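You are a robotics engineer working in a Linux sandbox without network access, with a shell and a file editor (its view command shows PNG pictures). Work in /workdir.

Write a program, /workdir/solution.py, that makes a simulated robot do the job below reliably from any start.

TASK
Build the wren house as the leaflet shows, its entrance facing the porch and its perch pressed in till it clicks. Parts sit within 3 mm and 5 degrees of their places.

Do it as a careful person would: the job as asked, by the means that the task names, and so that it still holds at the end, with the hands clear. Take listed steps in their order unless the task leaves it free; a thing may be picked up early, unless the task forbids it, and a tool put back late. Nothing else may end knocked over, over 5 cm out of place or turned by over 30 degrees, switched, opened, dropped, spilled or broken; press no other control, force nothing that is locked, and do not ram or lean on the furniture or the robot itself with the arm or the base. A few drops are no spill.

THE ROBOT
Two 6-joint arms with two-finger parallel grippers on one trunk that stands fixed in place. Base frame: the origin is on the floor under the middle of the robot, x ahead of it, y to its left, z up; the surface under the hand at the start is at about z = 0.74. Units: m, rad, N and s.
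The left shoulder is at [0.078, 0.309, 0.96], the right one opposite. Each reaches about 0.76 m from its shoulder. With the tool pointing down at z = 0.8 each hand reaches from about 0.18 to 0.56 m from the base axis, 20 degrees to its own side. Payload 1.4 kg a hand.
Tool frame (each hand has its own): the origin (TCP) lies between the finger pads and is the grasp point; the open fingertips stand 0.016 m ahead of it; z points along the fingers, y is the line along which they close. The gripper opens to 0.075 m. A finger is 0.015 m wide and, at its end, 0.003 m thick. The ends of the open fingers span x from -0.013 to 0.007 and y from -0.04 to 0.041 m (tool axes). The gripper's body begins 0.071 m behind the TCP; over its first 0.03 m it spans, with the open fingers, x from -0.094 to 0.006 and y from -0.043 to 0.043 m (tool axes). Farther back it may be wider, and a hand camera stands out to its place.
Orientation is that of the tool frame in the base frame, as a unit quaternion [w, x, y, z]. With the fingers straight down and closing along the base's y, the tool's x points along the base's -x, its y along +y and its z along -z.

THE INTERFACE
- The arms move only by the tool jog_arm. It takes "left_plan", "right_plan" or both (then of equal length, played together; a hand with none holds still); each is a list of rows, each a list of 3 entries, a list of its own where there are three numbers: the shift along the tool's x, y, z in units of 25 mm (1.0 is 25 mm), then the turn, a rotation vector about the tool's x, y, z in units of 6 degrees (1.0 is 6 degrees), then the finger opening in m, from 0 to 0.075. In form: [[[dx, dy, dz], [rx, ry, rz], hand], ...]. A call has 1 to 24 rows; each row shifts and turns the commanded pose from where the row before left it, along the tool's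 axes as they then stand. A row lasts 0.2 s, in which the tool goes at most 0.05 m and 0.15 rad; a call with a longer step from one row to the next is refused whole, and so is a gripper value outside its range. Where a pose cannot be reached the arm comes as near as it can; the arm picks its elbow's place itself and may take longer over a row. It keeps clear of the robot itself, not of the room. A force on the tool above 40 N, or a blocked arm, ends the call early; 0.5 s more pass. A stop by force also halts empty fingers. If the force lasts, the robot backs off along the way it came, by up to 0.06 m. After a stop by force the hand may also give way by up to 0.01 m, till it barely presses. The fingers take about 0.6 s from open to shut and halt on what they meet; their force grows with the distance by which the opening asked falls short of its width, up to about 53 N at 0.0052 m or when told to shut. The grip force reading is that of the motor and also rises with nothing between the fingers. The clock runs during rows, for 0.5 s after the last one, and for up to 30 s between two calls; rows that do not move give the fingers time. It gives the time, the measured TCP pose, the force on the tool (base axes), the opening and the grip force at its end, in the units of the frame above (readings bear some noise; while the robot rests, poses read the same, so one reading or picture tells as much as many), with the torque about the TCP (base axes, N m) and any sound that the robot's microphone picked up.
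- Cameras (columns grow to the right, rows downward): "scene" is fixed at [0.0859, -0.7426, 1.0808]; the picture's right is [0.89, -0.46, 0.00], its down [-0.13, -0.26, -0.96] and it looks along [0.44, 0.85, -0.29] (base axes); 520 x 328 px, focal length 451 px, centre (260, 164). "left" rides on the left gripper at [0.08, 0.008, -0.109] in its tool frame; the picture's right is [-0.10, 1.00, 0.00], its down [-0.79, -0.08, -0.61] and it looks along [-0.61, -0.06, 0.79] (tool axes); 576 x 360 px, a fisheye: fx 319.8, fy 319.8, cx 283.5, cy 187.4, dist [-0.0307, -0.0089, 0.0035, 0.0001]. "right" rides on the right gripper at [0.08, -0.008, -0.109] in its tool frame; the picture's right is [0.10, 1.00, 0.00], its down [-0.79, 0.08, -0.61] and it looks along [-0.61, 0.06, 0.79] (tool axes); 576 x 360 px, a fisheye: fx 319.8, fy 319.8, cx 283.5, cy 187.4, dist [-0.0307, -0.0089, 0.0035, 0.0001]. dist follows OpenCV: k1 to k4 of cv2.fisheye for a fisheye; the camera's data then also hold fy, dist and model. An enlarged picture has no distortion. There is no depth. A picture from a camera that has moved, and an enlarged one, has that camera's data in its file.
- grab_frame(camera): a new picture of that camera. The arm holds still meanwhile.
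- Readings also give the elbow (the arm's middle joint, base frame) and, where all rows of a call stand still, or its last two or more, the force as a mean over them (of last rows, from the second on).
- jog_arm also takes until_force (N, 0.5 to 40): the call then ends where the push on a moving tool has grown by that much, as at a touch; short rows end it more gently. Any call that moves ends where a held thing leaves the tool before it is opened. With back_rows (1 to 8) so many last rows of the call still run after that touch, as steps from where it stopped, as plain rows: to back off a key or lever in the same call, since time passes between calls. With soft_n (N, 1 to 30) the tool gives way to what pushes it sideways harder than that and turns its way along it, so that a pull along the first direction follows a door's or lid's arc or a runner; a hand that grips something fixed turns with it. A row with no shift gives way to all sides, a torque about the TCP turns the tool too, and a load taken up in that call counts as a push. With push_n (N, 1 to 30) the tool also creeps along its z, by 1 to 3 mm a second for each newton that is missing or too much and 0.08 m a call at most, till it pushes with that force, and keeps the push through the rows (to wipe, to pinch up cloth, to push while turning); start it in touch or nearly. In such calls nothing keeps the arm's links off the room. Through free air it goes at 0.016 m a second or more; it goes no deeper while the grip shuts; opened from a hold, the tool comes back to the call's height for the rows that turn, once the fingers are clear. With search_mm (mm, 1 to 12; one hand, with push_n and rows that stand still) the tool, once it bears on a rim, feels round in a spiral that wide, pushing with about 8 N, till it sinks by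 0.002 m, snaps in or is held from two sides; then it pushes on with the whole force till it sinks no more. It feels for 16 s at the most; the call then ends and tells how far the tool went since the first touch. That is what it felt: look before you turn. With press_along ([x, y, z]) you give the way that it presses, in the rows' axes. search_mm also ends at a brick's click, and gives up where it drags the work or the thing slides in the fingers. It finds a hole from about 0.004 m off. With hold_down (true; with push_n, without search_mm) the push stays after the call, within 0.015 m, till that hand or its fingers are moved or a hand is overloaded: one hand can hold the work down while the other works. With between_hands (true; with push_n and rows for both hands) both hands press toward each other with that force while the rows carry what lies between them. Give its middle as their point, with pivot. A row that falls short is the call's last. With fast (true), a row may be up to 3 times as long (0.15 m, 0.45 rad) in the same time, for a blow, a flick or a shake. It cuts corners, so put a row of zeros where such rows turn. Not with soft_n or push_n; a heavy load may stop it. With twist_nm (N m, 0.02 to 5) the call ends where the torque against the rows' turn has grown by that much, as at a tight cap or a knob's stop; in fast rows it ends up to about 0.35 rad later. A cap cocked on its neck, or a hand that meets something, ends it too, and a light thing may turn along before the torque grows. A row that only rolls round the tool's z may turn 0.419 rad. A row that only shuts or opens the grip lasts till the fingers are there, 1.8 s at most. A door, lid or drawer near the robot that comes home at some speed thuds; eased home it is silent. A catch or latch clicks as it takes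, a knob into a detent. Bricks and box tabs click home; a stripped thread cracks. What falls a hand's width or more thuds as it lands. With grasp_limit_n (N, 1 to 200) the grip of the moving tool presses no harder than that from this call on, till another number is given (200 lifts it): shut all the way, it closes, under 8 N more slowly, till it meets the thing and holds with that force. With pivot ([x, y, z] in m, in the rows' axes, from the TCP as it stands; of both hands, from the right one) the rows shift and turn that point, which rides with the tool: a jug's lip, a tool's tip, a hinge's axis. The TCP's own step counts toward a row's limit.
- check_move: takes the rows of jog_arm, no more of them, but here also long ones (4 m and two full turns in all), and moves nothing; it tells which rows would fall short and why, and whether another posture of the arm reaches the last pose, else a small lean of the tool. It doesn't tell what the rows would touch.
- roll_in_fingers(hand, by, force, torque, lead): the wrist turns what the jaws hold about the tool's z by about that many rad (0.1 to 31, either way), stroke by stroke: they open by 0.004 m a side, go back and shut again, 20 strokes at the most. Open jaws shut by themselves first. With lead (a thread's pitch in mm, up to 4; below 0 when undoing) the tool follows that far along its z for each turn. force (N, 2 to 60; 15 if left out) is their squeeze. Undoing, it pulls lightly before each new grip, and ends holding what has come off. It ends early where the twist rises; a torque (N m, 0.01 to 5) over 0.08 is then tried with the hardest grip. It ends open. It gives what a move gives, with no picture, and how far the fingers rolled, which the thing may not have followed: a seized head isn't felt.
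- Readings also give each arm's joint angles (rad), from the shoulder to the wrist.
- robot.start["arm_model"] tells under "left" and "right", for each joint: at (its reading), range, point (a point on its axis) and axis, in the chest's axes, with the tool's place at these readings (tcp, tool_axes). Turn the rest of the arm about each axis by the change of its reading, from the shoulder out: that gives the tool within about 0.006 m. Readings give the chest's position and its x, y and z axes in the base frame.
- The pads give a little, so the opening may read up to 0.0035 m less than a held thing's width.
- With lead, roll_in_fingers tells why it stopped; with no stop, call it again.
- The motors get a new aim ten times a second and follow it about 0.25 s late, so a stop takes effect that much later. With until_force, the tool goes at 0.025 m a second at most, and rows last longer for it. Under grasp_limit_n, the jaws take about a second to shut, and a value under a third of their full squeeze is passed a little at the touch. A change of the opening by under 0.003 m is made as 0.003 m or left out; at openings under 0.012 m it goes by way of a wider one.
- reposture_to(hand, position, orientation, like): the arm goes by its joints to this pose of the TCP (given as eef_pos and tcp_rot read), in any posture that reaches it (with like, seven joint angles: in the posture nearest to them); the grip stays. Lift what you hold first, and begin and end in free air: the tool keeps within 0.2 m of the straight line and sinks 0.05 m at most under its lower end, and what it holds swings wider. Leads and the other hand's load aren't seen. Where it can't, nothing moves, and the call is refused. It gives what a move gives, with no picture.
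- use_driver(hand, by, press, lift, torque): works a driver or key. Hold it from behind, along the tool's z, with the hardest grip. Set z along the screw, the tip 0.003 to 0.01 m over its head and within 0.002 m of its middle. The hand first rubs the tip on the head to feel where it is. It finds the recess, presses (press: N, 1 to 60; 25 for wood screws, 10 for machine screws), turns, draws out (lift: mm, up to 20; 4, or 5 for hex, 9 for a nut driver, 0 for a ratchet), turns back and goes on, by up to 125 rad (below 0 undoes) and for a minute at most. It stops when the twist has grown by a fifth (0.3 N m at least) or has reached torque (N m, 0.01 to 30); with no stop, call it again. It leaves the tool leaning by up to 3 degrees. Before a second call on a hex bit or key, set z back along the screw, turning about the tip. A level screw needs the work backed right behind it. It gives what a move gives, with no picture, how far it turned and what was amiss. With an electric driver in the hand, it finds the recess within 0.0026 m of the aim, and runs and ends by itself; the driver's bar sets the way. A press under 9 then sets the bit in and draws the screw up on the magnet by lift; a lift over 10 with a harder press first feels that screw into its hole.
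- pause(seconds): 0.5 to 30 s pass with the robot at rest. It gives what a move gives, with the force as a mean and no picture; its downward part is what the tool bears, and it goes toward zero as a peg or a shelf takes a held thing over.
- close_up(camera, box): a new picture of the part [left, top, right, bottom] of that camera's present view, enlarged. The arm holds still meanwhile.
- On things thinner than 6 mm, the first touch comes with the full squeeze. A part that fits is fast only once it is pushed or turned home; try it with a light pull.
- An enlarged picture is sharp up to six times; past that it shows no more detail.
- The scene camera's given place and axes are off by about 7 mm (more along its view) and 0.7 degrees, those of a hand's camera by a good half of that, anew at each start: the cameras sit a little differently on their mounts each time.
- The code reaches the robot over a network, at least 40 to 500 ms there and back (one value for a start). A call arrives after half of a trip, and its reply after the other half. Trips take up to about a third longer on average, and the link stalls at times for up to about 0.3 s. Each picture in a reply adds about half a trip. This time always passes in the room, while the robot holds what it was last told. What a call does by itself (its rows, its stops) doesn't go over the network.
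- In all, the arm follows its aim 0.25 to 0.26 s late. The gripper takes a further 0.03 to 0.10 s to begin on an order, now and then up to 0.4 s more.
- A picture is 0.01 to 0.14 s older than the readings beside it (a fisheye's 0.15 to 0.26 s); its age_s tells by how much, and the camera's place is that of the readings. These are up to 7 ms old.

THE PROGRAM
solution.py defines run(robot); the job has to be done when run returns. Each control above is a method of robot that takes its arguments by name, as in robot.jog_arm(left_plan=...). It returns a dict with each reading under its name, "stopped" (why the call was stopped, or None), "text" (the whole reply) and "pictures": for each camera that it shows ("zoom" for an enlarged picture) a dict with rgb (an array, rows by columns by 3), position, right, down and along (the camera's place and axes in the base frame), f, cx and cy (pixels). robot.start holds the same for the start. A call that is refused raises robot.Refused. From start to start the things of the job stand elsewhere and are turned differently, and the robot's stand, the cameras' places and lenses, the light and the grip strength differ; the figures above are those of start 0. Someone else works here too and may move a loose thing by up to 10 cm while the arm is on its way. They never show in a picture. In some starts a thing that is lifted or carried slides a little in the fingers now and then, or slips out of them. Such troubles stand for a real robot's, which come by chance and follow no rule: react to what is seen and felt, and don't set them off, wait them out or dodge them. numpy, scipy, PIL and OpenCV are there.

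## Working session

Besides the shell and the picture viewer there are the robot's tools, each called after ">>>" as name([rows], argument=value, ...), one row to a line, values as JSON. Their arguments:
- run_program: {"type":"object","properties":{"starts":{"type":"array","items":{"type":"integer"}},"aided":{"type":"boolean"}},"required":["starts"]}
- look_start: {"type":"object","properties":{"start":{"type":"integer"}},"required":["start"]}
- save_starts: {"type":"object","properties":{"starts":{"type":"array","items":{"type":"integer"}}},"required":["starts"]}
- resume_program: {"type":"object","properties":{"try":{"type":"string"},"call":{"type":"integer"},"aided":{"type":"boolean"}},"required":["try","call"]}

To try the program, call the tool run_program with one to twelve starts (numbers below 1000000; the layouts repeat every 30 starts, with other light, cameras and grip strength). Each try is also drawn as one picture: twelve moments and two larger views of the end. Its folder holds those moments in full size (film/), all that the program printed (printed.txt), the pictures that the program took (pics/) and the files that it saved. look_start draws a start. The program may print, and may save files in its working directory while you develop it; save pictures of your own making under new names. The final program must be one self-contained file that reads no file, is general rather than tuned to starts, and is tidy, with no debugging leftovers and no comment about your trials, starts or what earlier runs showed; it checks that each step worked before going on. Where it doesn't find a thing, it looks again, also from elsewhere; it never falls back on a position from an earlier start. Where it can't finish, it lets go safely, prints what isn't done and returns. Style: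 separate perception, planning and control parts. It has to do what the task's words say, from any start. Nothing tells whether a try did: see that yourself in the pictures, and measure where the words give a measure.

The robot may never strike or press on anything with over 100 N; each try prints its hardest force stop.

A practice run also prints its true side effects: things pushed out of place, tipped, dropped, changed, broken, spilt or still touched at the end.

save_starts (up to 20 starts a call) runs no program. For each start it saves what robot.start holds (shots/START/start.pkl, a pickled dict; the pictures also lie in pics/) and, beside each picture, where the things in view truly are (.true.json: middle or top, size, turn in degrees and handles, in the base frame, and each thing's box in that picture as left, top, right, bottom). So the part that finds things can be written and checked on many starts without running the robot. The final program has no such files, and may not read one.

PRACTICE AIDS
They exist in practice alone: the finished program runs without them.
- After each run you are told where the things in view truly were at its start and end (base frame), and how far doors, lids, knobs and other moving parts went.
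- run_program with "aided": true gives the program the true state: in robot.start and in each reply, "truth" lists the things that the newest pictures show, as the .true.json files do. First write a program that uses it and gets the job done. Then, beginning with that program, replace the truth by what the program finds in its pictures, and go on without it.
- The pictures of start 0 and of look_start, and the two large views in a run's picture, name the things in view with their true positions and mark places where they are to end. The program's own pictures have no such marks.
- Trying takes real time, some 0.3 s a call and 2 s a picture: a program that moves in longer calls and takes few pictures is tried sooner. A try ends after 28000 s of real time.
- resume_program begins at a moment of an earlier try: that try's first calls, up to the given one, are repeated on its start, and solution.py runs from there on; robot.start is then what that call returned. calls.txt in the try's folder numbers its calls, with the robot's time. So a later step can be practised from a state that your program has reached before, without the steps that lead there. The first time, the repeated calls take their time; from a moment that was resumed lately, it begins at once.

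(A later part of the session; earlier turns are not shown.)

```bash
cd /workdir; ls; wc -l src/*.py; grep -n "def beam_shape" -A40 src/b_parts.py; grep -n "def beam_grips" -A30 src/e_reach.py
```

```text
dev
mont.py
pics
runs
shots
solution.py
src
start0
   116 src/a_geometry.py
   283 src/b_parts.py
     6 src/build.py
   360 src/c_vision.py
   484 src/d_scene.py
   261 src/e_reach.py
   645 src/f_plan.py
   214 src/g_control.py
   501 src/h_job.py
  2870 total
165:def beam_shape():
166-    shape = Shape("ridge beam", "orange").prism(rect(-23, 23, -80, 80), 10, 18, "xyz")
167-    shape.prism(rect(-9.5, 9.5, -79.5, 79.5), 0, 10, "xyz", skip=("hi",))
168-    for y in (-50, 50):
169-        shape.hole(np.array([0, y, 18]), (0, 0, 1), 3.85)
170-    return shape.done()
171-
172-
173-def perch_shape():
174-    """The origin is at the shoulder; the thin tip points along +x."""
175-    shape = Shape("perch", "dowel")
176-    shape.rod((0, 0, 0), (1, 0, 0), [(-36, 4.8), (-35.5, 5.6), (-34.3, 6), (0, 6)], spacing=1.0)
177-    return shape.rod((0, 0, 0), (1, 0, 0), [(0, 3.6), (7.5, 3.6), (9, 2.4)], spacing=0.7).done()
178-
179-
180-def tray_shape():
181-    """The origin is on top, amid the mat, whose edges are the ones looked for."""
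182-    shape = Shape("tray", "grey").box(-125, 125, -150, 150, -9, 0)
183-    corners = [(x, y, 0) for x, y in rect(-120, 120, -145, 145)]
184-    for a, b in zip(corners, corners[1:] + corners[:1]):
185-        shape.edge(a, b, (0, 0, 1), unit(np.add(a, b) - (0, 0, 9999)), spacing=6)
186-    return shape.done()
187-
188-
189-# A finger, from its tip to its root: z, the x of its back edge, and its thickness. Its front edge is at x = 6.
190-FINGER = np.array([(16, -5, 2.5), (12, -8.5, 3.1), (-8, -26.5, 6.6), (-14, -32, 7.9), (-25, -42, 12.3),
191-                   (-38, -61, 17.5), (-52, -82, 24.5), (-62, -95, 24.5)])
192-
193-
194-@lru_cache(maxsize=None)
195-def hand_shape(gap):
196-    """The hand, in the tool's frame, with the edges that its own camera sees."""
197-    shape = Shape("hand", "grey").box(-94, 8, -50, 50, -101, -60)
198-    for side in (-1, 1):
199-        def at(x, thickness, z):
200-            return x, side * (gap / MM / 2 + thickness), z
201-
202-        shape.solid([at(x, t, z) for z, back, thick in FINGER for x in (back, 6) for t in (0, thick)])
203-        shape.edge(at(6, 2.92, 13), at(5.97, 6.64, -8), (1, 0, 0), (0, side, 3), spacing=1)
204-        shape.edge(at(6.46, 7.88, -14), at(6.85, 17.49, -38), (1, 0, 0), (0, side, 3), spacing=1)
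205-        shape.edge(at(6, 0.7, 15.7), at(6, 1.9, 15.7), (1, 0, 0), (0, 0, 1), spacing=0.15)
220:def beam_grips():
221-    """By the long edges; when it lies upside down, also by the keel."""
222-    rows = [row for y in (-25, 0, 25) for row in pinches(0, y, 9, [90], TILTS, 46, 64, abs(y) / 80)]
223-    for y, (tip, width) in product((-45, 45), ((1.6, 46), (10, 19))):
224-        rows += pinches(0, y, tip, [90], TILTS, width, width + 18, Grips.RESCUE, RESTS[BEAM][1])
225-    return rows
226-
227-
228-def perch_grips():
229-    """By the thick part, best from behind; or by the two ends."""
230-    rows = pinches(-17, 0, -4.4, [180], (26, 32, 37, 45, 52), 12, 26, best=35)
231-    for x, opening, cost in ((-17, 26, 0.3), (-7, 20, 0.8), (-29, 20, 0.8)):
232-        rows += pinches(x, 0, -4.4, ALONG, (-40, -20, 0), 12, opening, cost)
233-    return rows + pinches(-13.5, 0, -4.4, ACROSS, (-35, -20, 0), 45, 56, 1)
234-
235-
236-def floor_grips():
237-    """With one finger in a slot and the other at the edge next to it."""
238-    webs = ((-65.25, 0, ACROSS, 19.5), (65.25, 0, ACROSS, 19.5), (0, 62.75, ALONG, 14.5), (0, -77.75, ALONG, 44.5))
239-    return [row for x, y, headings, width in webs
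240-            for row in pinches(x, y, -12, headings, (-35, -20, 0), width, width + 7.5, width / 300, best=35)]
241-
242-
243-def finished_house(*but):
244-    """(shape, pose) of the floor and of all that goes on it but for these shapes, in the floor's frame."""
245-    return [(FLOOR, SAME)] + [(shape, place) for shape in PLACES if shape not in but for place in PLACES[shape]]
246-
247-
248-def backing_poses():
249-    """Tool poses, in the floor's frame, with the shut fingers just behind the plain gable, opposite the perch."""
250-    turns = [turn("z", swing) @ turn("x", 90 + slant) @ turn("z", roll)
```

```bash
cd /workdir; grep -n "way_off" src/*.py; grep -n "def way_off" -A30 src/f_plan.py; grep -n "def withdraw" -A45 src/*.py; cat dev/t_route.py
```

```text
src/f_plan.py:298:    def way_off(self, thing):
src/h_job.py:58:        ways = ways if load is None else [planner.way_off(load)]
298:    def way_off(self, thing):
299-        """The direction in which to take a thing away: out of a socket that it is in, else up."""
300-        T = self.scene.where(thing)
301-        for socket in self.scene.sockets(thing):
302-            pointing, inward = (S[:3, :3] @ WAYS[thing.shape][0] for S in (T, socket))
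303-            if np.linalg.norm((T - socket)[:3, 3]) < 0.025 and pointing @ inward > 0.9:
304-                return -inward
305-        return np.array([0, 0, 1.0])
306-
307-    def viewpoints(self, hand, point):
308-        """Tool poses at which a hand's camera has a point before it, from different sides, the handiest first."""
309-        scene, load = self.scene, self.scene.load(hand)
310-        aims = np.array([pose(None, -apply(scene.mounts[hand], distance * unit((aside, -0.28, 1))))
311-                         for distance in (0.28, 0.35, 0.43) for aside in (-0.35, 0, 0.35)])
312-        tools = np.concatenate([pose(None, point) @ turn("z", heading) @ DOWN @ turn("y", tilt) @ aims
313-                                for heading in range(0, 360, 20) for tilt in (-30, -15, 0, 15)])
314-        eyes = (tools @ scene.mounts[hand])[:, :3, 3] - point
315-        costs = self.strain(hand, tools) + travel(tools, scene.tool(hand)) + 3 * np.linalg.norm(eyes, axis=1)
316-        rows, (centres, radii) = np.isfinite(costs), self.other_arm(hand)
317-        room = self.room(hand, tools[rows], scene.gap[hand], scene.bodies(load), load, (centres, radii + 0.02))
318-        costs[rows] += np.where(room > self.ROUTE_ROOM + 0.002, 0, np.inf)
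319-        chosen, sides = [], unit(eyes)
320-        for k, in cheapest(costs):
321-            if (sides[chosen] @ sides[k] < np.cos(np.radians(14))).all():
322-                chosen.append(k)
323-        return tools[chosen]
324-
325-    def witnesses(self, hand, part):
326-        """Poses from which a free hand's camera tells how a part stands to the house, the most telling first."""
327-        scene, (way, _, leads) = self.scene, WAYS[part.shape]
328-        leads, across = np.array(leads) * MM, np.eye(3) - np.outer(way, way)
src/h_job.py:55:    def withdraw(self, hand, ways=None):
src/h_job.py-56-        """Takes a hand, and what it holds, straight out of a tight spot."""
src/h_job.py-57-        scene, planner, load = self.scene, self.planner, self.scene.load(hand)
src/h_job.py-58-        ways = ways if load is None else [planner.way_off(load)]
src/h_job.py-59-        tool = planner.way_out(hand, scene.tool(hand), scene.gap[hand], ways, load, planner.other_arm(hand))[0]
src/h_job.py-60-        if travel(tool, scene.tool(hand)) > 0.001:
src/h_job.py-61-            self.control.move(hand, tool)
src/h_job.py-62-
src/h_job.py-63-    @contextmanager
src/h_job.py-64-    def working_at(self, hand, tool):
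src/h_job.py-65-        """A setback in this block makes the planner shun the tool pose."""
src/h_job.py-66-        try:
src/h_job.py-67-            yield
src/h_job.py-68-        except Setback:
src/h_job.py-69-            self.planner.shunned[hand].append(tool)
src/h_job.py-70-            raise
src/h_job.py-71-
src/h_job.py-72-    # ---- looking
src/h_job.py-73-
src/h_job.py-74-    def views(self, hand, *things):
src/h_job.py-75-        """A whole picture of a hand's camera, or an enlarged one where that holds all of the things."""
src/h_job.py-76-        points = np.vstack([apply(self.scene.where(thing), thing.shape.skin) for thing in things])
src/h_job.py-77-        return [self.control.look(hand, self.control.box_round(hand, points))]
src/h_job.py-78-
src/h_job.py-79-    def require(self, thing, seen):
src/h_job.py-80-        if not seen:
src/h_job.py-81-            if not thing.held:
src/h_job.py-82-                self.scene.lose(thing)
src/h_job.py-83-            raise Setback(f"the {thing.shape.name} is not seen where it should be")
src/h_job.py-84-
src/h_job.py-85-    def see(self, hand, thing, lead=None):
src/h_job.py-86-        """Measures a thing that should be in view. One that is held is known well enough if it is not."""
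src/h_job.py-87-        root = self.scene.root(thing)
src/h_job.py-88-        self.require(root, self.scene.sight(self.views(hand, root, thing), thing, lead) or root.held)
src/h_job.py-89-
src/h_job.py-90-    def see_at_house(self, part, hands):
src/h_job.py-91-        """Measures the house and a part at it with these hands' cameras. Gives those of the two that were seen."""
src/h_job.py-92-        scene, seen = self.scene, set()
src/h_job.py-93-        if part.held:
src/h_job.py-94-            scene.loosen_load(part.on, 0.5)
src/h_job.py-95-        for hand in hands:
src/h_job.py-96-            views = self.views(hand, scene.house, part)
src/h_job.py-97-            if scene.sight(views, scene.house):
src/h_job.py-98-                seen.add(scene.house)
src/h_job.py-99-            if part.shape is PERCH:
src/h_job.py-100-                views = self.views(hand, part)
from rp import *
np.set_printoptions(precision=1,suppress=True,linewidth=200)
sc,views,th,D=state('052_start415',47)
pl=Planner(sc); h='left'; T=sc.tool(h); print(T[:3],np.degrees(sc.q[h]),sc.margin(h,T))
for way in [(0,0,1),(1,0,1),(1,0,0.3),(0,-1,1),(0,1,1),(1,1,1),(1,-1,1)]:
    tools=np.array([pose(None,unit(np.array(way,float))*l*MM)@T for l in range(0,81,10)])
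    print(way,'margin',sc.margin(h,tools),'room',pl.room(h,tools,sc.gap[h],sc.bodies(th),th,None,BARE_FURNITURE)*1e3,'stand',pl.room(h,tools,sc.gap[h],[],None,None,FURNITURE[:1])*1e3)
```

```bash
cd /workdir; sed -n 1,330p src/f_plan.py
```

```text
from d_scene import *

# ======================================================================================================================
# Planning: sites, grips and routes
# ======================================================================================================================

HOVER = 16.0
DETOUR, FAILURE = 4.0, 3.0
LIFT = shift(z=22)
PARKING = {"left": shift(245, 410, 1005) @ DOWN, "right": shift(245, -410, 1005) @ DOWN}
NEAR_SITES = np.array([SAME, shift(7, 7) @ turn("z", 3), shift(-7, 7) @ turn("z", -3), shift(y=-9)])
HAND_MARKS = np.array([(0, 0, 16), (80, 0, -110), (-90, 45, -80), (-90, -45, -80)]) * MM


class Setback(Exception):
    """A step cannot be planned, or did not work out."""


@dataclass
class Grip:
    """A hand and one of the ways in which it can take a thing; see Grips."""

    hand: str
    tool: np.ndarray
    entry: np.ndarray
    width: float
    opening: float

    @classmethod
    def listed(cls, hand, grips, index, turned=SAME):
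        tool, entry = turned @ grips.tools[index], turned @ grips.entries[index]
        return cls(hand, tool, entry, grips.widths[index], grips.openings[index])


class Fitting:
    """A held part and its seat, given in the floor's frame. Lengths along its way count in mm from the first touch."""

    def __init__(self, scene, part, seat):
        self.scene, self.part, self.seat = scene, part, seat
        way, self.guided, leads = WAYS[part.shape]
        self.way, self.leads = np.array(way), np.array(leads) * MM

    def tool(self, out, aside=SAME):
        """The tool's pose with the part so far out, and so displaced in the floor's frame."""
        outside = drawn_out(self.part.shape, self.guided + out)
        return self.scene.site @ aside @ self.seat @ outside @ inv(self.part.local)

    def offsets(self, aside=SAME):
        """How far the leading points are from where they are to end."""
        return apply(inv(self.scene.site @ aside @ self.seat) @ self.scene.where(self.part), self.leads) - self.leads

    def miss(self, aside=SAME):
        return np.linalg.norm(np.cross(self.offsets(aside), self.way), axis=1).max()

    def depth(self):
        return self.guided + (self.offsets() @ self.way).min() / MM

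    def entered(self):
        return 2 < self.depth() < self.guided + 6 and self.miss() < 0.008

    def squared(self):
        """The tool's pose with the part turned about its leading points till it is square to its place."""
        lead, tool = self.leads.mean(0), self.tool(0)
        return pose(None, apply(self.scene.where(self.part), lead) - apply(tool @ self.part.local, lead)) @ tool

    def dithers(self):
        """Displacements across the way for one try after another."""
        u, v = (np.roll(self.way, k) @ self.seat[:3, :3].T for k in (1, 2))
        return [SAME, SAME] + [shift(*w) for w in (u + v, -u - v, u - v, v - u, 2.2 * u, -2.2 * u, 2.2 * v, -2.2 * v)]


def travel(A, B):
    """How far the hand's farthest point moves between tool poses."""
    return np.linalg.norm(apply(A, HAND_MARKS) - apply(B, HAND_MARKS), axis=-1).max(-1)


def cheapest(costs):
    """The indices of the finite costs, the cheapest first."""
    order = np.argsort(costs, axis=None)[:np.isfinite(costs).sum()]
    return zip(*np.unravel_index(order, costs.shape))


def shortest_way(nodes, weights, free):
    """The shortest chain from nodes[0] to nodes[1] whose links are all free, or None. Links are tested as needed."""
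    lengths, passed = np.linalg.norm((nodes[:, None] - nodes) * weights, axis=2) + 0.04, set()
    for _ in range(500):
        before, chain = dijkstra(lengths, indices=1, return_predecessors=True)[1], [0]
        if before[0] < 0:
            break
        while chain[-1] != 1:
            chain.append(before[chain[-1]])
        for link in zip(chain, chain[1:]):
            if link not in passed and not free(*nodes[list(link)]):
                lengths[link] = lengths[link[::-1]] = np.inf
                break
            passed.add(link)
        else:
            return nodes[chain]
    return None


def flat_poses(rows):
    """Level poses from rows of x, y and heading."""
    rows = np.atleast_2d(rows)
    T = np.tile(SAME, (len(rows), 1, 1))
    T[:, :3, :3], T[:, :2, 3] = spin(2, rows[:, 2]), rows[:, :2]
    return T


def place_poses(shape, places):
    """In the floor's frame, each way for a part to sit in these places, and its pose when it hovers before them."""
    seats = np.array([place @ like for place in places for like in LIKE_TURNS[shape]])
    return seats, ASIDE.get(shape, SAME) @ seats @ drawn_out(shape, WAYS[shape][1] + HOVER)


def let_go(widths):
    """The opening that lets go of a thing of that width."""
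    return np.minimum(widths + 14 * MM, 0.075)


class Hunt:
    """Spots on the bench, weighted by how likely it is that a missing thing is there."""

    def __init__(self, scene, thing):
        self.scene, self.thing = scene, thing
        grid = np.mgrid[max(scene.front, 0.2):0.68:0.03, -0.54:0.57:0.03].reshape(2, -1).T
        self.spots = np.array([(x, y, (scene.support((x, y, 0)) + 8) * MM) for x, y in grid])
        self.nearness = 1 / (1 + (cdist(grid, grid) / 0.05) ** 2) ** 2
        home = scene.rack if thing.shape in BOARDS else scene.tray
        haunts = [near.local[:2, 3] for near in (thing, home) if near.local is not None] or [grid.mean(0)]
        self.weights = (1 / (1 + (cdist(grid, haunts) / 0.08) ** 2) ** 2) @ [1, 0.15][:len(haunts)]

    def next_spot(self):
        best = np.argmax(self.nearness @ self.weights)
        self.weights *= 1 - 0.5 * self.nearness[best]
        return self.spots[best]

    def searched(self, view):
        """Takes weight off the spots that a view has shown, unless something of the thing's colour lies near them."""
        near = np.linalg.norm(self.spots - view.camera[:3, 3], axis=1) < 0.42
        masked = view.covered(self.scene.lookalikes(self.thing))
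        strays = coloured_spots(view, self.thing.shape.main_colour, TRAY_TOP * MM, 0.01, masked)
        bare = (cdist(self.spots[:, :2], strays) < 0.04).sum(1) < 15
        self.weights[near & bare & view.shows(self.spots, self.scene.blinds(view.hand, self.thing))] *= 0.25


class Sliding:
    """Slides of the floor over the bench. A pose is given by a row: its x, its y and its heading."""

    MARGIN = 0.01

    def __init__(self, scene):
        self.now, self.bodies = scene.site, scene.bodies(scene.house)
        self.start = np.r_[self.now[:2, 3], np.arctan2(self.now[1, 0], self.now[0, 0])]

    @staticmethod
    def poses(rows):
        return flat_poses(rows) @ shift(z=BENCH) @ RESTS[FLOOR][0]

    @staticmethod
    def steps(a, b):
        return np.linspace(a, b, 2 + int(np.linalg.norm((b - a) * [1, 1, 0.12]) / 0.008))

    def room(self, rows):
        return clearance(apply(self.poses(rows), FLOOR.skin), 0, self.bodies)

    def free(self, a, b):
        rows = self.steps(a, b)
        need = self.room(self.start) - 0.001 + 0.1 * np.linalg.norm((rows - self.start) * [1, 1, 0.1], axis=1)
        return (self.room(rows) >= np.minimum(need, self.MARGIN)).all()

    def path(self, site, random):
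        """Poses from the present one to a site, which keep the margin to all else once they have gained it."""
        end = np.r_[site[:2, 3], self.start[2] + rotvec(inv(self.now) @ site)[2]]
        rows = self.start + random.random((300, 1)) * (end - self.start)
        rows += random.normal(size=(300, 3)) * [0.03, 0.04, 0.3]
        nodes = np.vstack([self.start, end, rows[self.room(rows) > self.MARGIN + 0.002][:60]])
        way = shortest_way(nodes, [1, 1, 0.1], self.free)
        if way is None:
            raise Setback("there is no free way for the floor")
        return self.poses(np.vstack([self.start] + [self.steps(a, b)[1:] for a, b in zip(way, way[1:])]))


class Planner:
    """Plans from what the scene holds. Costs grow near the joints' ends and near the shunned tool poses, at which
    work has failed; they are infinite for what cannot be done."""

    ROUTE_ROOM = 0.016

    def __init__(self, scene):
        self.scene, self.random = scene, np.random.default_rng(0)
        self.shunned = {hand: [] for hand in HANDS}

    # ---- reach and room

    def strain(self, hand, *stages):
        margin = np.min([self.scene.margin(hand, tools) for tools in stages], axis=0)
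        return np.where(margin > 3, 4 / np.maximum(margin, 3), np.inf)

    def spheres(self, hand, tools, gaps):
        links, radii = self.scene.arms[hand].spheres(self.scene.posture(hand, tools)[0])
        return np.concatenate([links[:, 2:], hand_centres(tools, gaps)], axis=1), np.r_[radii[2:], HAND_RADII]

    def room(self, hand, tools, gaps, bodies, load=None, other=None, furniture=FURNITURE):
        """The least distance of an arm and its load from the bodies, the furniture and the other arm's spheres."""
        bodies = bodies + furniture
        centres, radii = self.spheres(hand, tools, gaps)
        least = clearance(centres, radii, bodies)
        if load is not None:
            carried = tools @ load.local
            skin = apply(carried, load.shape.skin)
            small = np.vstack([apply(T, shape.skin) for shape, T in bodies if shape not in (TRAY, LEAFLET)])
            least = np.minimum(least, clearance(skin, 0, bodies))
            least = np.minimum(least, clearance(apply(inv(carried), small), 0, [(load.shape, SAME)]))
            centres, radii = np.concatenate([centres, skin], axis=1), np.r_[radii, np.zeros(skin.shape[1])]
        if other is not None:
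            points, sizes = other
            near = ((centres.min(1) < points.max(0) + 0.12) & (centres.max(1) > points.min(0) - 0.12)).all(1)
            for row in np.flatnonzero(near):
                least[row] = min(least[row], (cdist(centres[row], points) - radii[:, None] - sizes).min())
        return least

    def other_arm(self, hand, tool=None, gap=None):
        """The spheres of the arm that is not this hand's, as it stands or with its tool at that pose."""
        other = OTHER[hand]
        tool = self.scene.tool(other) if tool is None else tool
        centres, radii = self.spheres(other, tool[None], gap or self.scene.gap[other])
        return centres[0], radii

    def rate(self, hand, tools, hovers, gaps, bodies, other=None):
        """The costs of working at these tool poses, coming from those, with the fingers so far open."""
        costs = self.strain(hand, tools, hovers)
        rows = np.isfinite(costs)
        gaps = np.broadcast_to(gaps, costs.shape)[rows]
        room = np.minimum(*(self.room(hand, T[rows], gaps, bodies, None, other, BARE_FURNITURE)
                            for T in (shift(z=1.5) @ tools, hovers)))
        spare = clearance(hand_centres(tools[rows], gaps), HAND_RADII, FURNITURE[:1], 0.006)
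        costs[rows] += np.where(room > 0, 1 - np.minimum(room / 0.006, 1), np.inf) + (1 - spare / 0.006) ** 2
        for tool in self.shunned[hand]:
            costs += FAILURE * np.maximum(1 - travel(tools, tool) / 0.06, 0)
        return costs

    # ---- ways for an arm

    def route(self, hand, goal):
        """Joint readings between which an arm can go straight, from where it is to a pose of its tool."""
        scene, load = self.scene, self.scene.load(hand)
        if scene.margin(hand, goal) < 1:
            raise Setback("the pose is out of reach")
        bodies, other = scene.bodies(load), self.other_arm(hand)
        ends = np.array([scene.q[hand], scene.angles(hand, goal)])
        end_tools = scene.tool(hand, ends)
        end_room = self.room(hand, end_tools, scene.gap[hand], bodies, load, other)

        def clear(q):
            tools = scene.tool(hand, q)
            need = (end_room - 0.0015 + 0.12 * travel(tools[:, None], end_tools)).min(1)
            return self.room(hand, tools, scene.gap[hand], bodies, load, other) >= np.minimum(need, self.ROUTE_ROOM)

        def free(a, b):
            way = travel(*(scene.tool(hand, np.linspace(a, b, 9))[k] for k in (slice(8), slice(1, 9)))).sum()
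            q = np.linspace(a, b, 3 + int(way / 0.01))
            return clear(q[::4]).all() and clear(q).all()

        if free(*ends):
            return ends
        line = scene.tool(hand, np.linspace(*ends, 5))
        for spread in (0.04, 0.08, 0.14):
            scatter = self.random.normal(size=(400, 6)) * spread * [1, 1, 1, 3, 3, 5] + [0, 0, spread, 0, 0, 0]
            tools = [shift(z=z) @ T for z in (30, 60, 100, 150) for T in line]
            tools += [pose(rot(x[3:]) @ T[:3, :3], T[:3, 3] + x[:3])
                      for x, T in zip(scatter, self.random.choice(line, 400))]
            q = scene.angles(hand, np.array(tools)[scene.margin(hand, np.array(tools)) > 3])
            way = shortest_way(np.vstack([ends, q[clear(q)][:70]]), [0.4, 0.35, 0.3, 0.2, 0.2, 0.1], free)
            if way is not None:
                return way
        raise Setback("there is no free route")

    def way_out(self, hand, tool, gap, ways=None, load=None, other=None):
        """The end of the best short straight way from a tool pose in a tight spot into the open, and the room there."""
        bodies, lengths = self.scene.bodies(load), np.arange(0, 81, 4) * MM
        if ways is None:
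            level = unit(np.cross(tool[:3, 1], (0, 1e-6, 1)))
            up = np.cross(level, tool[:3, 1])
            ways = [up, -tool[:3, 2], unit(up - tool[:3, 2]), unit(up + 2 * level), unit(up - 2 * level), (0, 0, 1)]
        options = []
        for k, way in enumerate(ways):
            tools = np.array([pose(None, np.multiply(way, length)) @ tool for length in lengths])
            room = self.room(hand, tools, gap, bodies, load, other, BARE_FURNITURE)
            good = (self.scene.margin(hand, tools) > 2) & ((room > min(room[0], 0) - 0.0013) | (load is not None))
            tightest = np.minimum.accumulate(room)
            if load is None:
                room = np.minimum(room, self.room(hand, tools, 0.0, bodies, furniture=BARE_FURNITURE))
            count = 1 + np.logical_and.accumulate(good[1:]).sum()
            options += zip((room + tightest - 0.03 * lengths - 0.0007 * k)[:count], tools, room)
        return max(options, key=lambda option: option[0])[1:]

    def way_off(self, thing):
        """The direction in which to take a thing away: out of a socket that it is in, else up."""
        T = self.scene.where(thing)
        for socket in self.scene.sockets(thing):
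            pointing, inward = (S[:3, :3] @ WAYS[thing.shape][0] for S in (T, socket))
            if np.linalg.norm((T - socket)[:3, 3]) < 0.025 and pointing @ inward > 0.9:
                return -inward
        return np.array([0, 0, 1.0])

    def viewpoints(self, hand, point):
        """Tool poses at which a hand's camera has a point before it, from different sides, the handiest first."""
        scene, load = self.scene, self.scene.load(hand)
        aims = np.array([pose(None, -apply(scene.mounts[hand], distance * unit((aside, -0.28, 1))))
                         for distance in (0.28, 0.35, 0.43) for aside in (-0.35, 0, 0.35)])
        tools = np.concatenate([pose(None, point) @ turn("z", heading) @ DOWN @ turn("y", tilt) @ aims
                                for heading in range(0, 360, 20) for tilt in (-30, -15, 0, 15)])
        eyes = (tools @ scene.mounts[hand])[:, :3, 3] - point
        costs = self.strain(hand, tools) + travel(tools, scene.tool(hand)) + 3 * np.linalg.norm(eyes, axis=1)
        rows, (centres, radii) = np.isfinite(costs), self.other_arm(hand)
        room = self.room(hand, tools[rows], scene.gap[hand], scene.bodies(load), load, (centres, radii + 0.02))
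        costs[rows] += np.where(room > self.ROUTE_ROOM + 0.002, 0, np.inf)
        chosen, sides = [], unit(eyes)
        for k, in cheapest(costs):
            if (sides[chosen] @ sides[k] < np.cos(np.radians(14))).all():
                chosen.append(k)
        return tools[chosen]

    def witnesses(self, hand, part):
        """Poses from which a free hand's camera tells how a part stands to the house, the most telling first."""
        scene, (way, _, leads) = self.scene, WAYS[part.shape]
        leads, across = np.array(leads) * MM, np.eye(3) - np.outer(way, way)
        known = np.linalg.inv(doubt(2, 1.5)) + 0.3 * scene.promise(OTHER[hand], scene.tool(OTHER[hand]), part)
```

```bash
cd /workdir; cat src/h_job.py
```

```text
from g_control import *

# ======================================================================================================================
# The job
# ======================================================================================================================


def overview(x, y, z, heading):
    return shift(x, y, z) @ turn("z", heading) @ DOWN


OVERVIEWS = {"right": [overview(330, -40, 955, 42), overview(415, -220, 960, 10), overview(235, -240, 980, 0)],
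             "left": [overview(345, 130, 980, -28), overview(395, 340, 980, 0), overview(250, 340, 995, 0)]}
SPIRAL = np.array([np.interp(k, (0, 36, 48), (0, 7.5 * MM, 0)) * rot((0, 0.65 * k, 0))[:, 0] for k in range(49)])


class Builder:
    """Builds the house step by step, and looks after each step whether it worked."""

    STEPS_PER_PART = 26
    TWIN_LEAD = 25

    def __init__(self, robot):
        self.control = Control(robot)
        self.scene = self.control.scene
        self.planner = Planner(self.scene)
        self.surveys, self.steps, self.sited = 0, 0, False
        self.place = self.grip = None
        self.spotted_from = SAME

    # ---- moving

    def go(self, hand, tool):
        for _ in range(2):
            self.control.follow(hand, self.planner.route(hand, tool))
            if travel(self.scene.tool(hand), tool) < 0.03:
                return
        raise Setback(f"the {hand} arm falls short of its goal")

    def go_to_any(self, hand, tools):
        """Takes a hand to the first of these poses that it gets to; tells whether there was one."""
        for tool in tools:
            try:
                route = self.planner.route(hand, tool)
            except Setback:
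                continue
            self.control.follow(hand, route)
            return True
        return False

    def park(self, hand):
        if travel(self.scene.tool(hand), PARKING[hand]) > 0.08:
            self.go(hand, PARKING[hand])

    def withdraw(self, hand, ways=None):
        """Takes a hand, and what it holds, straight out of a tight spot."""
        scene, planner, load = self.scene, self.planner, self.scene.load(hand)
        ways = ways if load is None else [planner.way_off(load)]
        tool = planner.way_out(hand, scene.tool(hand), scene.gap[hand], ways, load, planner.other_arm(hand))[0]
        if travel(tool, scene.tool(hand)) > 0.001:
            self.control.move(hand, tool)

    @contextmanager
    def working_at(self, hand, tool):
        """A setback in this block makes the planner shun the tool pose."""
        try:
            yield
        except Setback:
            self.planner.shunned[hand].append(tool)
            raise

    # ---- looking

    def views(self, hand, *things):
        """A whole picture of a hand's camera, or an enlarged one where that holds all of the things."""
        points = np.vstack([apply(self.scene.where(thing), thing.shape.skin) for thing in things])
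        return [self.control.look(hand, self.control.box_round(hand, points))]

    def require(self, thing, seen):
        if not seen:
            if not thing.held:
                self.scene.lose(thing)
            raise Setback(f"the {thing.shape.name} is not seen where it should be")

    def see(self, hand, thing, lead=None):
        """Measures a thing that should be in view. One that is held is known well enough if it is not."""
        root = self.scene.root(thing)
        self.require(root, self.scene.sight(self.views(hand, root, thing), thing, lead) or root.held)

    def see_at_house(self, part, hands):
        """Measures the house and a part at it with these hands' cameras. Gives those of the two that were seen."""
        scene, seen = self.scene, set()
        if part.held:
            scene.loosen_load(part.on, 0.5)
        for hand in hands:
            views = self.views(hand, scene.house, part)
            if scene.sight(views, scene.house):
                seen.add(scene.house)
            if part.shape is PERCH:
                views = self.views(hand, part)
                scene.loosen_house(0.5)
                scene.sight(views, scene.house)
            if scene.sight(views, part):
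                seen.add(part)
        return seen

    def watch(self, hand, part):
        """Takes a free hand to one pose after another till its camera sees a part at the house. Gives what it saw."""
        self.control.fingers(hand, OPEN)
        tools, seen = self.planner.witnesses(hand, part), set()
        for first in (0, 3, 6):
            if part not in seen and self.go_to_any(hand, tools[first:first + 3]):
                seen |= self.see_at_house(part, [hand])
        return seen

    def survey(self):
        """Looks over the bench with both hands, each time from somewhat other poses, and finds the things."""
        views, aside = [], shift(*np.minimum(self.surveys, 1) * self.planner.random.uniform(-25, 25, 3))
        self.surveys += 1
        for hand, tools in OVERVIEWS.items():
            self.park(OTHER[hand])
            self.control.fingers(hand, OPEN)
            measured = self.surveys > 1
            for tool in tools:
                if self.go_to_any(hand, [aside @ tool, tool]):
                    views.append(self.control.look(hand))
                    measured = measured or self.scene.find_fingers(self.control.look(hand, FINGER_BOX))
        self.scene.take_stock(views)

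    def spot(self, hand, hunt):
        """Searches a new picture for a missing thing, and tells whether an enlarged one bears a find out."""
        scene, thing, view = self.scene, hunt.thing, self.control.look(hand)
        for other in (scene.house, scene.rack, scene.tray):
            scene.sight([view], other)
        last, self.spotted_from = thing.local, view.tool
        if scene.search([view], thing, scene.sockets(thing)):
            if scene.sight(self.views(hand, thing), thing, 0):
                return True
            thing.local, thing.missing = last, True
        hunt.searched(view)
        return False

    def find(self, thing):
        """Searches for a thing, again and again where it is likeliest to be."""
        scene, hunt = self.scene, Hunt(self.scene, thing)
        free = [hand for hand in HANDS if scene.load(hand) is None]
        for count in range(14):
            spot, thing.fallen = hunt.next_spot(), thing.fallen or (count > 2 and thing in scene.parts)
            hands = sorted(free, key=lambda hand: np.linalg.norm(scene.tool(hand)[:3, 3] - spot))
            if count == 0 and travel(scene.tool(hands[0]), self.spotted_from) > 0.03 and self.spot(hands[0], hunt):
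                return
            self.steps += 0.3
            for hand in hands:
                self.park(OTHER[hand])
                tools = self.planner.viewpoints(hand, spot)[:4]
                if self.go_to_any(hand, self.planner.random.permutation(tools)):
                    self.control.fingers(hand, OPEN)
                    if self.spot(hand, hunt):
                        return
                    break
        raise Setback(f"the {thing.shape.name} is not to be found")

    # ---- taking and letting go

    def reach(self, thing, grip):
        """Brings the open fingers to a grip on a thing. Gives the pose that they came from, or None if the thing
        turned out to lie elsewhere."""
        scene, control, hand = self.scene, self.control, grip.hand

        def miss():
            return np.abs(apply(scene.tool(hand) - scene.where(thing) @ grip.entry, FINGERTIPS)).max()

        if not thing.held:
            self.park(OTHER[hand])
        planned = scene.where(thing) @ grip.entry
        hover = self.planner.way_out(hand, planned, grip.opening, other=self.planner.other_arm(hand))[0]
        control.fingers(hand, min(scene.gap[hand], grip.opening))
        self.go(hand, hover)
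        control.fingers(hand, grip.opening)
        self.see(hand, thing, self.TWIN_LEAD)
        tool = scene.where(thing) @ grip.entry
        if travel(planned, tool) > 0.025 or np.linalg.norm((tool - planned)[:3, 3]) > 0.012:
            if thing.fallen:
                self.planner.shunned[hand].append(planned)
            return None
        hover = tool @ inv(planned) @ hover
        control.move(hand, hover, pose(tool[:3, :3], tool[:3, 3] + 0.005 * unit((hover - tool)[:3, 3])), step=0.01)
        self.see(hand, thing, self.TWIN_LEAD)
        if travel(scene.where(thing) @ grip.entry, tool) > 0.015:
            raise Setback(f"the {thing.shape.name} has been moved")
        control.settle(hand, scene.where(thing) @ grip.entry, miss, 0.001)
        return hover

    def take(self, thing, grip):
        """Shuts the fingers on a thing."""
        scene, control, hand = self.scene, self.control, grip.hand
        with self.working_at(hand, scene.where(thing) @ grip.entry):
            hover = self.reach(thing, grip)
            if hover is None:
                return
            control.fingers(hand, SHUT)
            local = scene.grasped(thing, grip)
            if travel(grip.entry, grip.tool) > 0.001:
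                control.move(hand, LIFT @ scene.tool(hand), step=0.005)
            if not -0.0035 < scene.gap[hand] - grip.width < 0.002:
                control.fingers(hand, grip.opening)
                control.move(hand, hover)
                if not thing.held:
                    scene.lose(thing)
                raise Setback(f"the fingers missed the {thing.shape.name}")
        scene.hold(thing, hand, local)
        self.grip = grip

    def nudge(self, part):
        """Pushes a part that cannot be taken to where it can; it is looked for anew in any case."""
        scene = self.scene
        try:
            grip, push = self.planner.nudge(part)
            with self.working_at(grip.hand, scene.where(part) @ grip.tool):
                if self.reach(part, grip) is not None:
                    scene.put(part, None, push @ scene.where(part), doubt(20, 15))
                    part.fallen = True
                    self.control.move(grip.hand, scene.where(part) @ grip.tool, step=0.006, until_force=25)
                    self.withdraw(grip.hand)
        finally:
            scene.lose(part)

    def release(self, thing, opening=None):
        scene, hand = self.scene, thing.on
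        scene.put(thing, None, scene.where(thing), doubt(2, 2))
        self.control.fingers(hand, opening or let_go(scene.gap[hand]))

    def lay_down(self, part, T, grip):
        """Lays a part down at T, or as nearly so as it can be with the tool at the pose grip in its frame."""
        scene, hand = self.scene, part.on
        lowest = [apply(resting, part.shape.skin)[:, 2].min() for resting in (T, T @ grip @ part.local)]
        tool = pose(None, (0, 0, max(lowest[0] - lowest[1], 0))) @ T @ grip
        self.park(OTHER[hand])
        with self.working_at(hand, tool):
            self.go(hand, LIFT @ tool)
            views = [self.control.look(hand)]
            for thing in (scene.tray, scene.house):
                scene.sight(views, thing)
            self.control.move(hand, shift(z=6) @ tool)
            self.control.move(hand, shift(z=-1) @ tool, step=0.002)
        self.release(part)
        resting = scene.resting_pose(part, T)
        scene.put(part, None, T if resting is None else resting, doubt(3, 3))
        self.withdraw(hand)
        self.see(hand, part)

    def hand_over(self, part, T, grip):
        """Holds a part at T for the other hand to take with that grip."""
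        giver = part.on
        self.park(grip.hand)
        self.go(giver, T @ inv(part.local))
        self.take(part, grip)
        if part.on == grip.hand:
            self.control.fingers(giver, let_go(self.scene.gap[giver]))
            self.scene.loosen_load(grip.hand, 3)
            self.withdraw(giver)
            self.park(giver)

    def regrip(self, part):
        """Lays a part down or hands it over, so that it can be taken with a grip that leads to its place."""
        scene, planner, hand = self.scene, self.planner, part.on
        scene.loosen_load(hand, 1.2)
        scene.sight(self.views(hand, part), part)
        put, held = planner.place_costs(part, self.place), replace(self.grip, tool=inv(part.local))
        for grip in [held.tool, self.grip.tool] + [inv(slip @ part.local) for slip in SLIPS[:4]]:
            T = planner.stopover(part, put, replace(held, tool=grip))
            if T is not None:
                return self.lay_down(part, T, grip)
        meeting = planner.meeting(part, put, held)
        if meeting is None:
            return self.set_aside(part)
        self.hand_over(part, *meeting)

    def set_aside(self, part):
        """Sets a held part down as it is, on an open spot."""
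        T = self.planner.refuge(part)
        if T is None:
            raise Setback(f"the {part.shape.name} can be laid down nowhere")
        part.fallen = True
        self.lay_down(part, T, inv(part.local))

    # ---- the steps

    def lay_floor(self):
        """Slides the floor toward where the hands can build on it best; tells whether there was a way to do so."""
        scene, house = self.scene, self.scene.house
        for site in takewhile(lambda site: site is not None, self.planner.sites()[:12]):
            try:
                grip, path = self.planner.slide(site)
            except Setback:
                continue
            self.take(house, grip)
            if house.held:
                self.control.move(grip.hand, *(shift(z=0.5) @ path @ inv(house.local))[::-3][::-1], step=0.02)
                self.release(house, grip.opening)
                self.withdraw(grip.hand, [(0, 0, 1)])
                self.see(grip.hand, house)
                self.sited = max(apart(scene.where(house), site)) < 10
            return True
        self.sited = True
        return False

    def fetch(self, shape):
        """Takes a part of that shape, once the floor is in a fit place; or else a part that is in its way."""
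        if not (self.sited and self.planner.can_build()) and self.lay_floor():
            return
        part, self.place, grip = self.planner.errand(shape)
        if grip is None:
            obstacle = self.planner.obstacle(part)
            if obstacle is None:
                return self.nudge(part)
            self.scene.lose(part)
            part, grip = obstacle
        self.take(part, grip)
        self.withdraw(grip.hand)

    def deliver(self, part):
        """Puts a held part into its place, or changes its grip if that does not allow it."""
        scene, control, hand, shape = self.scene, self.control, part.on, part.shape
        seat = self.planner.seat(part, self.place)
        if seat is None:
            return self.regrip(part)
        fitting, aside = Fitting(scene, part, seat), ASIDE.get(shape, SAME)
        self.park(OTHER[hand])
        with self.working_at(hand, fitting.tool(-fitting.guided)):
            self.go(hand, fitting.tool(HOVER, aside))
            scene.loosen_load(hand, 1.5, 0.2)
            seen = self.see_at_house(part, [hand])
            if travel(scene.tool(hand), fitting.tool(HOVER, aside)) > 0.03:
                return
            watched = self.watch(OTHER[hand], part)
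            hands = [OTHER[hand], hand] if part in watched else [hand]
            seen |= watched | self.see_at_house(part, [hand])
            for thing in (scene.house, part):
                self.require(thing, thing in seen)
            if travel(scene.tool(hand), fitting.tool(HOVER, aside)) > 0.03:
                return
            control.move(hand, fitting.tool(10, aside), fitting.tool(5, twist(twist_of(aside) / 4)))
            (self.press if shape is PERCH else self.insert)(fitting, hands)
        self.release(part)
        if shape is not PERCH:
            self.withdraw(hand)
            self.check(part, seat, hands)
        scene.attach(part, seat)

    def aim(self, fitting, hands, dither):
        """Brings a part's leading points just before their holes."""
        hand = fitting.part.on
        self.see_at_house(fitting.part, hands)
        if travel(self.scene.tool(hand), fitting.tool(5)) > 0.025:
            raise Setback(f"the {fitting.part.shape.name} has slid in the fingers")
        self.control.settle(hand, fitting.tool(2, dither), lambda: fitting.miss(dither), 0.0007)

    def insert(self, fitting, hands):
        """Lowers a part from just before its place into it."""
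        shape, hand = fitting.part.shape, fitting.part.on
        for dither in fitting.dithers():
            self.aim(fitting, hands, dither)
            self.control.move(hand, fitting.tool(-fitting.guided - 2, dither), step=0.003, until_force=10)
            self.scene.loosen_house(3 if shape is PANEL else 1)
            if fitting.depth() > fitting.guided - 2.5:
                return
            self.control.move(hand, fitting.tool(5))
            self.scene.loosen_load(hand, 1.2, 0.2)
        raise Setback(f"the {shape.name} does not go in")

    def press(self, fitting, hands):
        """Backs the house with the free hand, finds the hole with the perch's tip, and presses it in till it clicks."""
        scene, control, perch = self.scene, self.control, fitting.part
        hand, backer = perch.on, OTHER[perch.on]
        self.see_at_house(perch, hands)
        backing = self.planner.backing(hand, fitting.tool(-fitting.guided))
        control.fingers(backer, SHUT)
        self.go(backer, scene.site @ shift(y=25) @ backing)
        scene.sight([control.look(backer)], scene.house)
        control.clicked = False
        for dither in fitting.dithers():
            control.move(backer, scene.site @ shift(y=3) @ backing)
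            control.move(backer, scene.site @ backing, step=0.002)
            scene.loosen_house(1)
            if not fitting.entered():
                self.aim(fitting, [hand], dither)
                control.move(hand, fitting.tool(-1, dither), step=0.002)
                self.push(perch, (1.5, 4, 7), SPIRAL)
            if fitting.entered():
                control.move(hand, fitting.squared())
                self.push(perch, (6, 13, 16, 20, 23))
            if control.clicked:
                return
            if not fitting.entered():
                control.move(hand, fitting.tool(6), step=0.003)
                scene.loosen_house(2)
        raise Setback("the perch does not click")

    def push(self, perch, forces, stirring=None):
        """Squeezes the house between the perch and the other hand with one force after another till it clicks, under
        the first of them stirring the perch through these offsets in the floor's frame; then eases off and looks."""
        scene, hand, axes = self.scene, perch.on, self.scene.site[:3, :3]
        pushes = {hand: (perch.local[:3, 3], axes[:, 1]), OTHER[hand]: (FINGERTIPS.mean(0), -axes[:, 1])}
        squeeze = Squeeze(self.control, pushes)
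        for newtons in forces:
            if self.control.clicked or max(map(squeeze.ground, HANDS)) > 0.02:
                break
            squeeze.to(newtons)
            if stirring is not None and newtons == forces[0]:
                squeeze.stir(hand, stirring @ axes.T)
        squeeze.to(0)
        scene.loosen_house(4)
        scene.loosen_load(hand, 0.7)
        scene.sight([self.control.look(OTHER[hand])], scene.house)
        self.see_at_house(perch, [hand])

    def check(self, part, seat, hands):
        """Looks whether a part that was let go sits in its place."""
        scene = self.scene
        scene.put(part, None, scene.site @ seat, doubt(2, 2))
        part.fallen = True
        seen = part in self.see_at_house(part, hands) or any(part in self.watch(hand, part) for hand in HANDS)
        self.require(part, seen)
        mm, degrees = min((apart(T, scene.where(part)) for T in scene.site @ seat @ LIKE_TURNS[part.shape]), key=sum)
        if mm > 2.7 or degrees > 4:
            raise Setback(f"the {part.shape.name} sits {mm:.1f} mm and {degrees:.1f} degrees off its place")

    # ---- the whole

    def left_to_do(self):
        left = list(LEAFLET_ORDER)
        for part in self.scene.parts:
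            if part.on is self.scene.house:
                left.remove(part.shape)
        return left

    def step(self):
        scene, shape = self.scene, self.left_to_do()[0]
        bases = [scene.house, scene.tray] + [scene.rack] * (shape in BOARDS)
        missing = [thing for thing in bases + scene.loose(shape) if thing.missing]
        held = [part for part in scene.parts if part.held]
        if any(thing.local is None for thing in (scene.house, scene.rack, scene.tray)):
            self.survey()
        elif held and held[0].shape is not shape:
            self.set_aside(held[0])
        elif missing:
            self.find(missing[0])
        elif held:
            self.deliver(held[0])
        else:
            self.fetch(shape)

    def attempt(self, action, *arguments):
        """Does something; tells whether that went without a setback. Sums that have no solution count as one."""
        try:
            action(*arguments)
        except (Setback, np.linalg.LinAlgError, ValueError) as setback:
            print(f"Setback: {setback}.")
            return False
        return True

    def free_hands(self):
        """Takes both hands out of tight spots. A perch in its hole would drag the house along, so it is let go."""
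        scene, perch = self.scene, self.scene.parts[-1]
        if scene.house.held:
            self.release(scene.house, self.grip.opening)
        if perch.held and Fitting(scene, perch, PLACES[PERCH][0]).entered():
            self.release(perch)
        for hand in HANDS:
            self.attempt(self.withdraw, hand)

    def add_part(self):
        """Takes steps till one more part is in its place; tells whether that came about."""
        count, self.steps = len(self.left_to_do()), 0
        while self.steps < self.STEPS_PER_PART:
            self.steps += 1
            if not self.attempt(self.step):
                self.free_hands()
            if len(self.left_to_do()) < count:
                return True
        return False

    def finish(self):
        """Lays down what is still held and takes the hands away."""
        for part in self.scene.parts:
            if part.held:
                self.attempt(self.set_aside, part)
        self.free_hands()
        for hand in HANDS + HANDS:
            self.attempt(self.park, hand)

    def build(self):
        done = all(self.add_part() for _ in LEAFLET_ORDER)
        self.finish()
        names = ", ".join(shape.name for shape in self.left_to_do())
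        print("The house is built, and the perch has clicked." if done else f"Not in place: {names}.")


def run(robot):
    Builder(robot).build()
```

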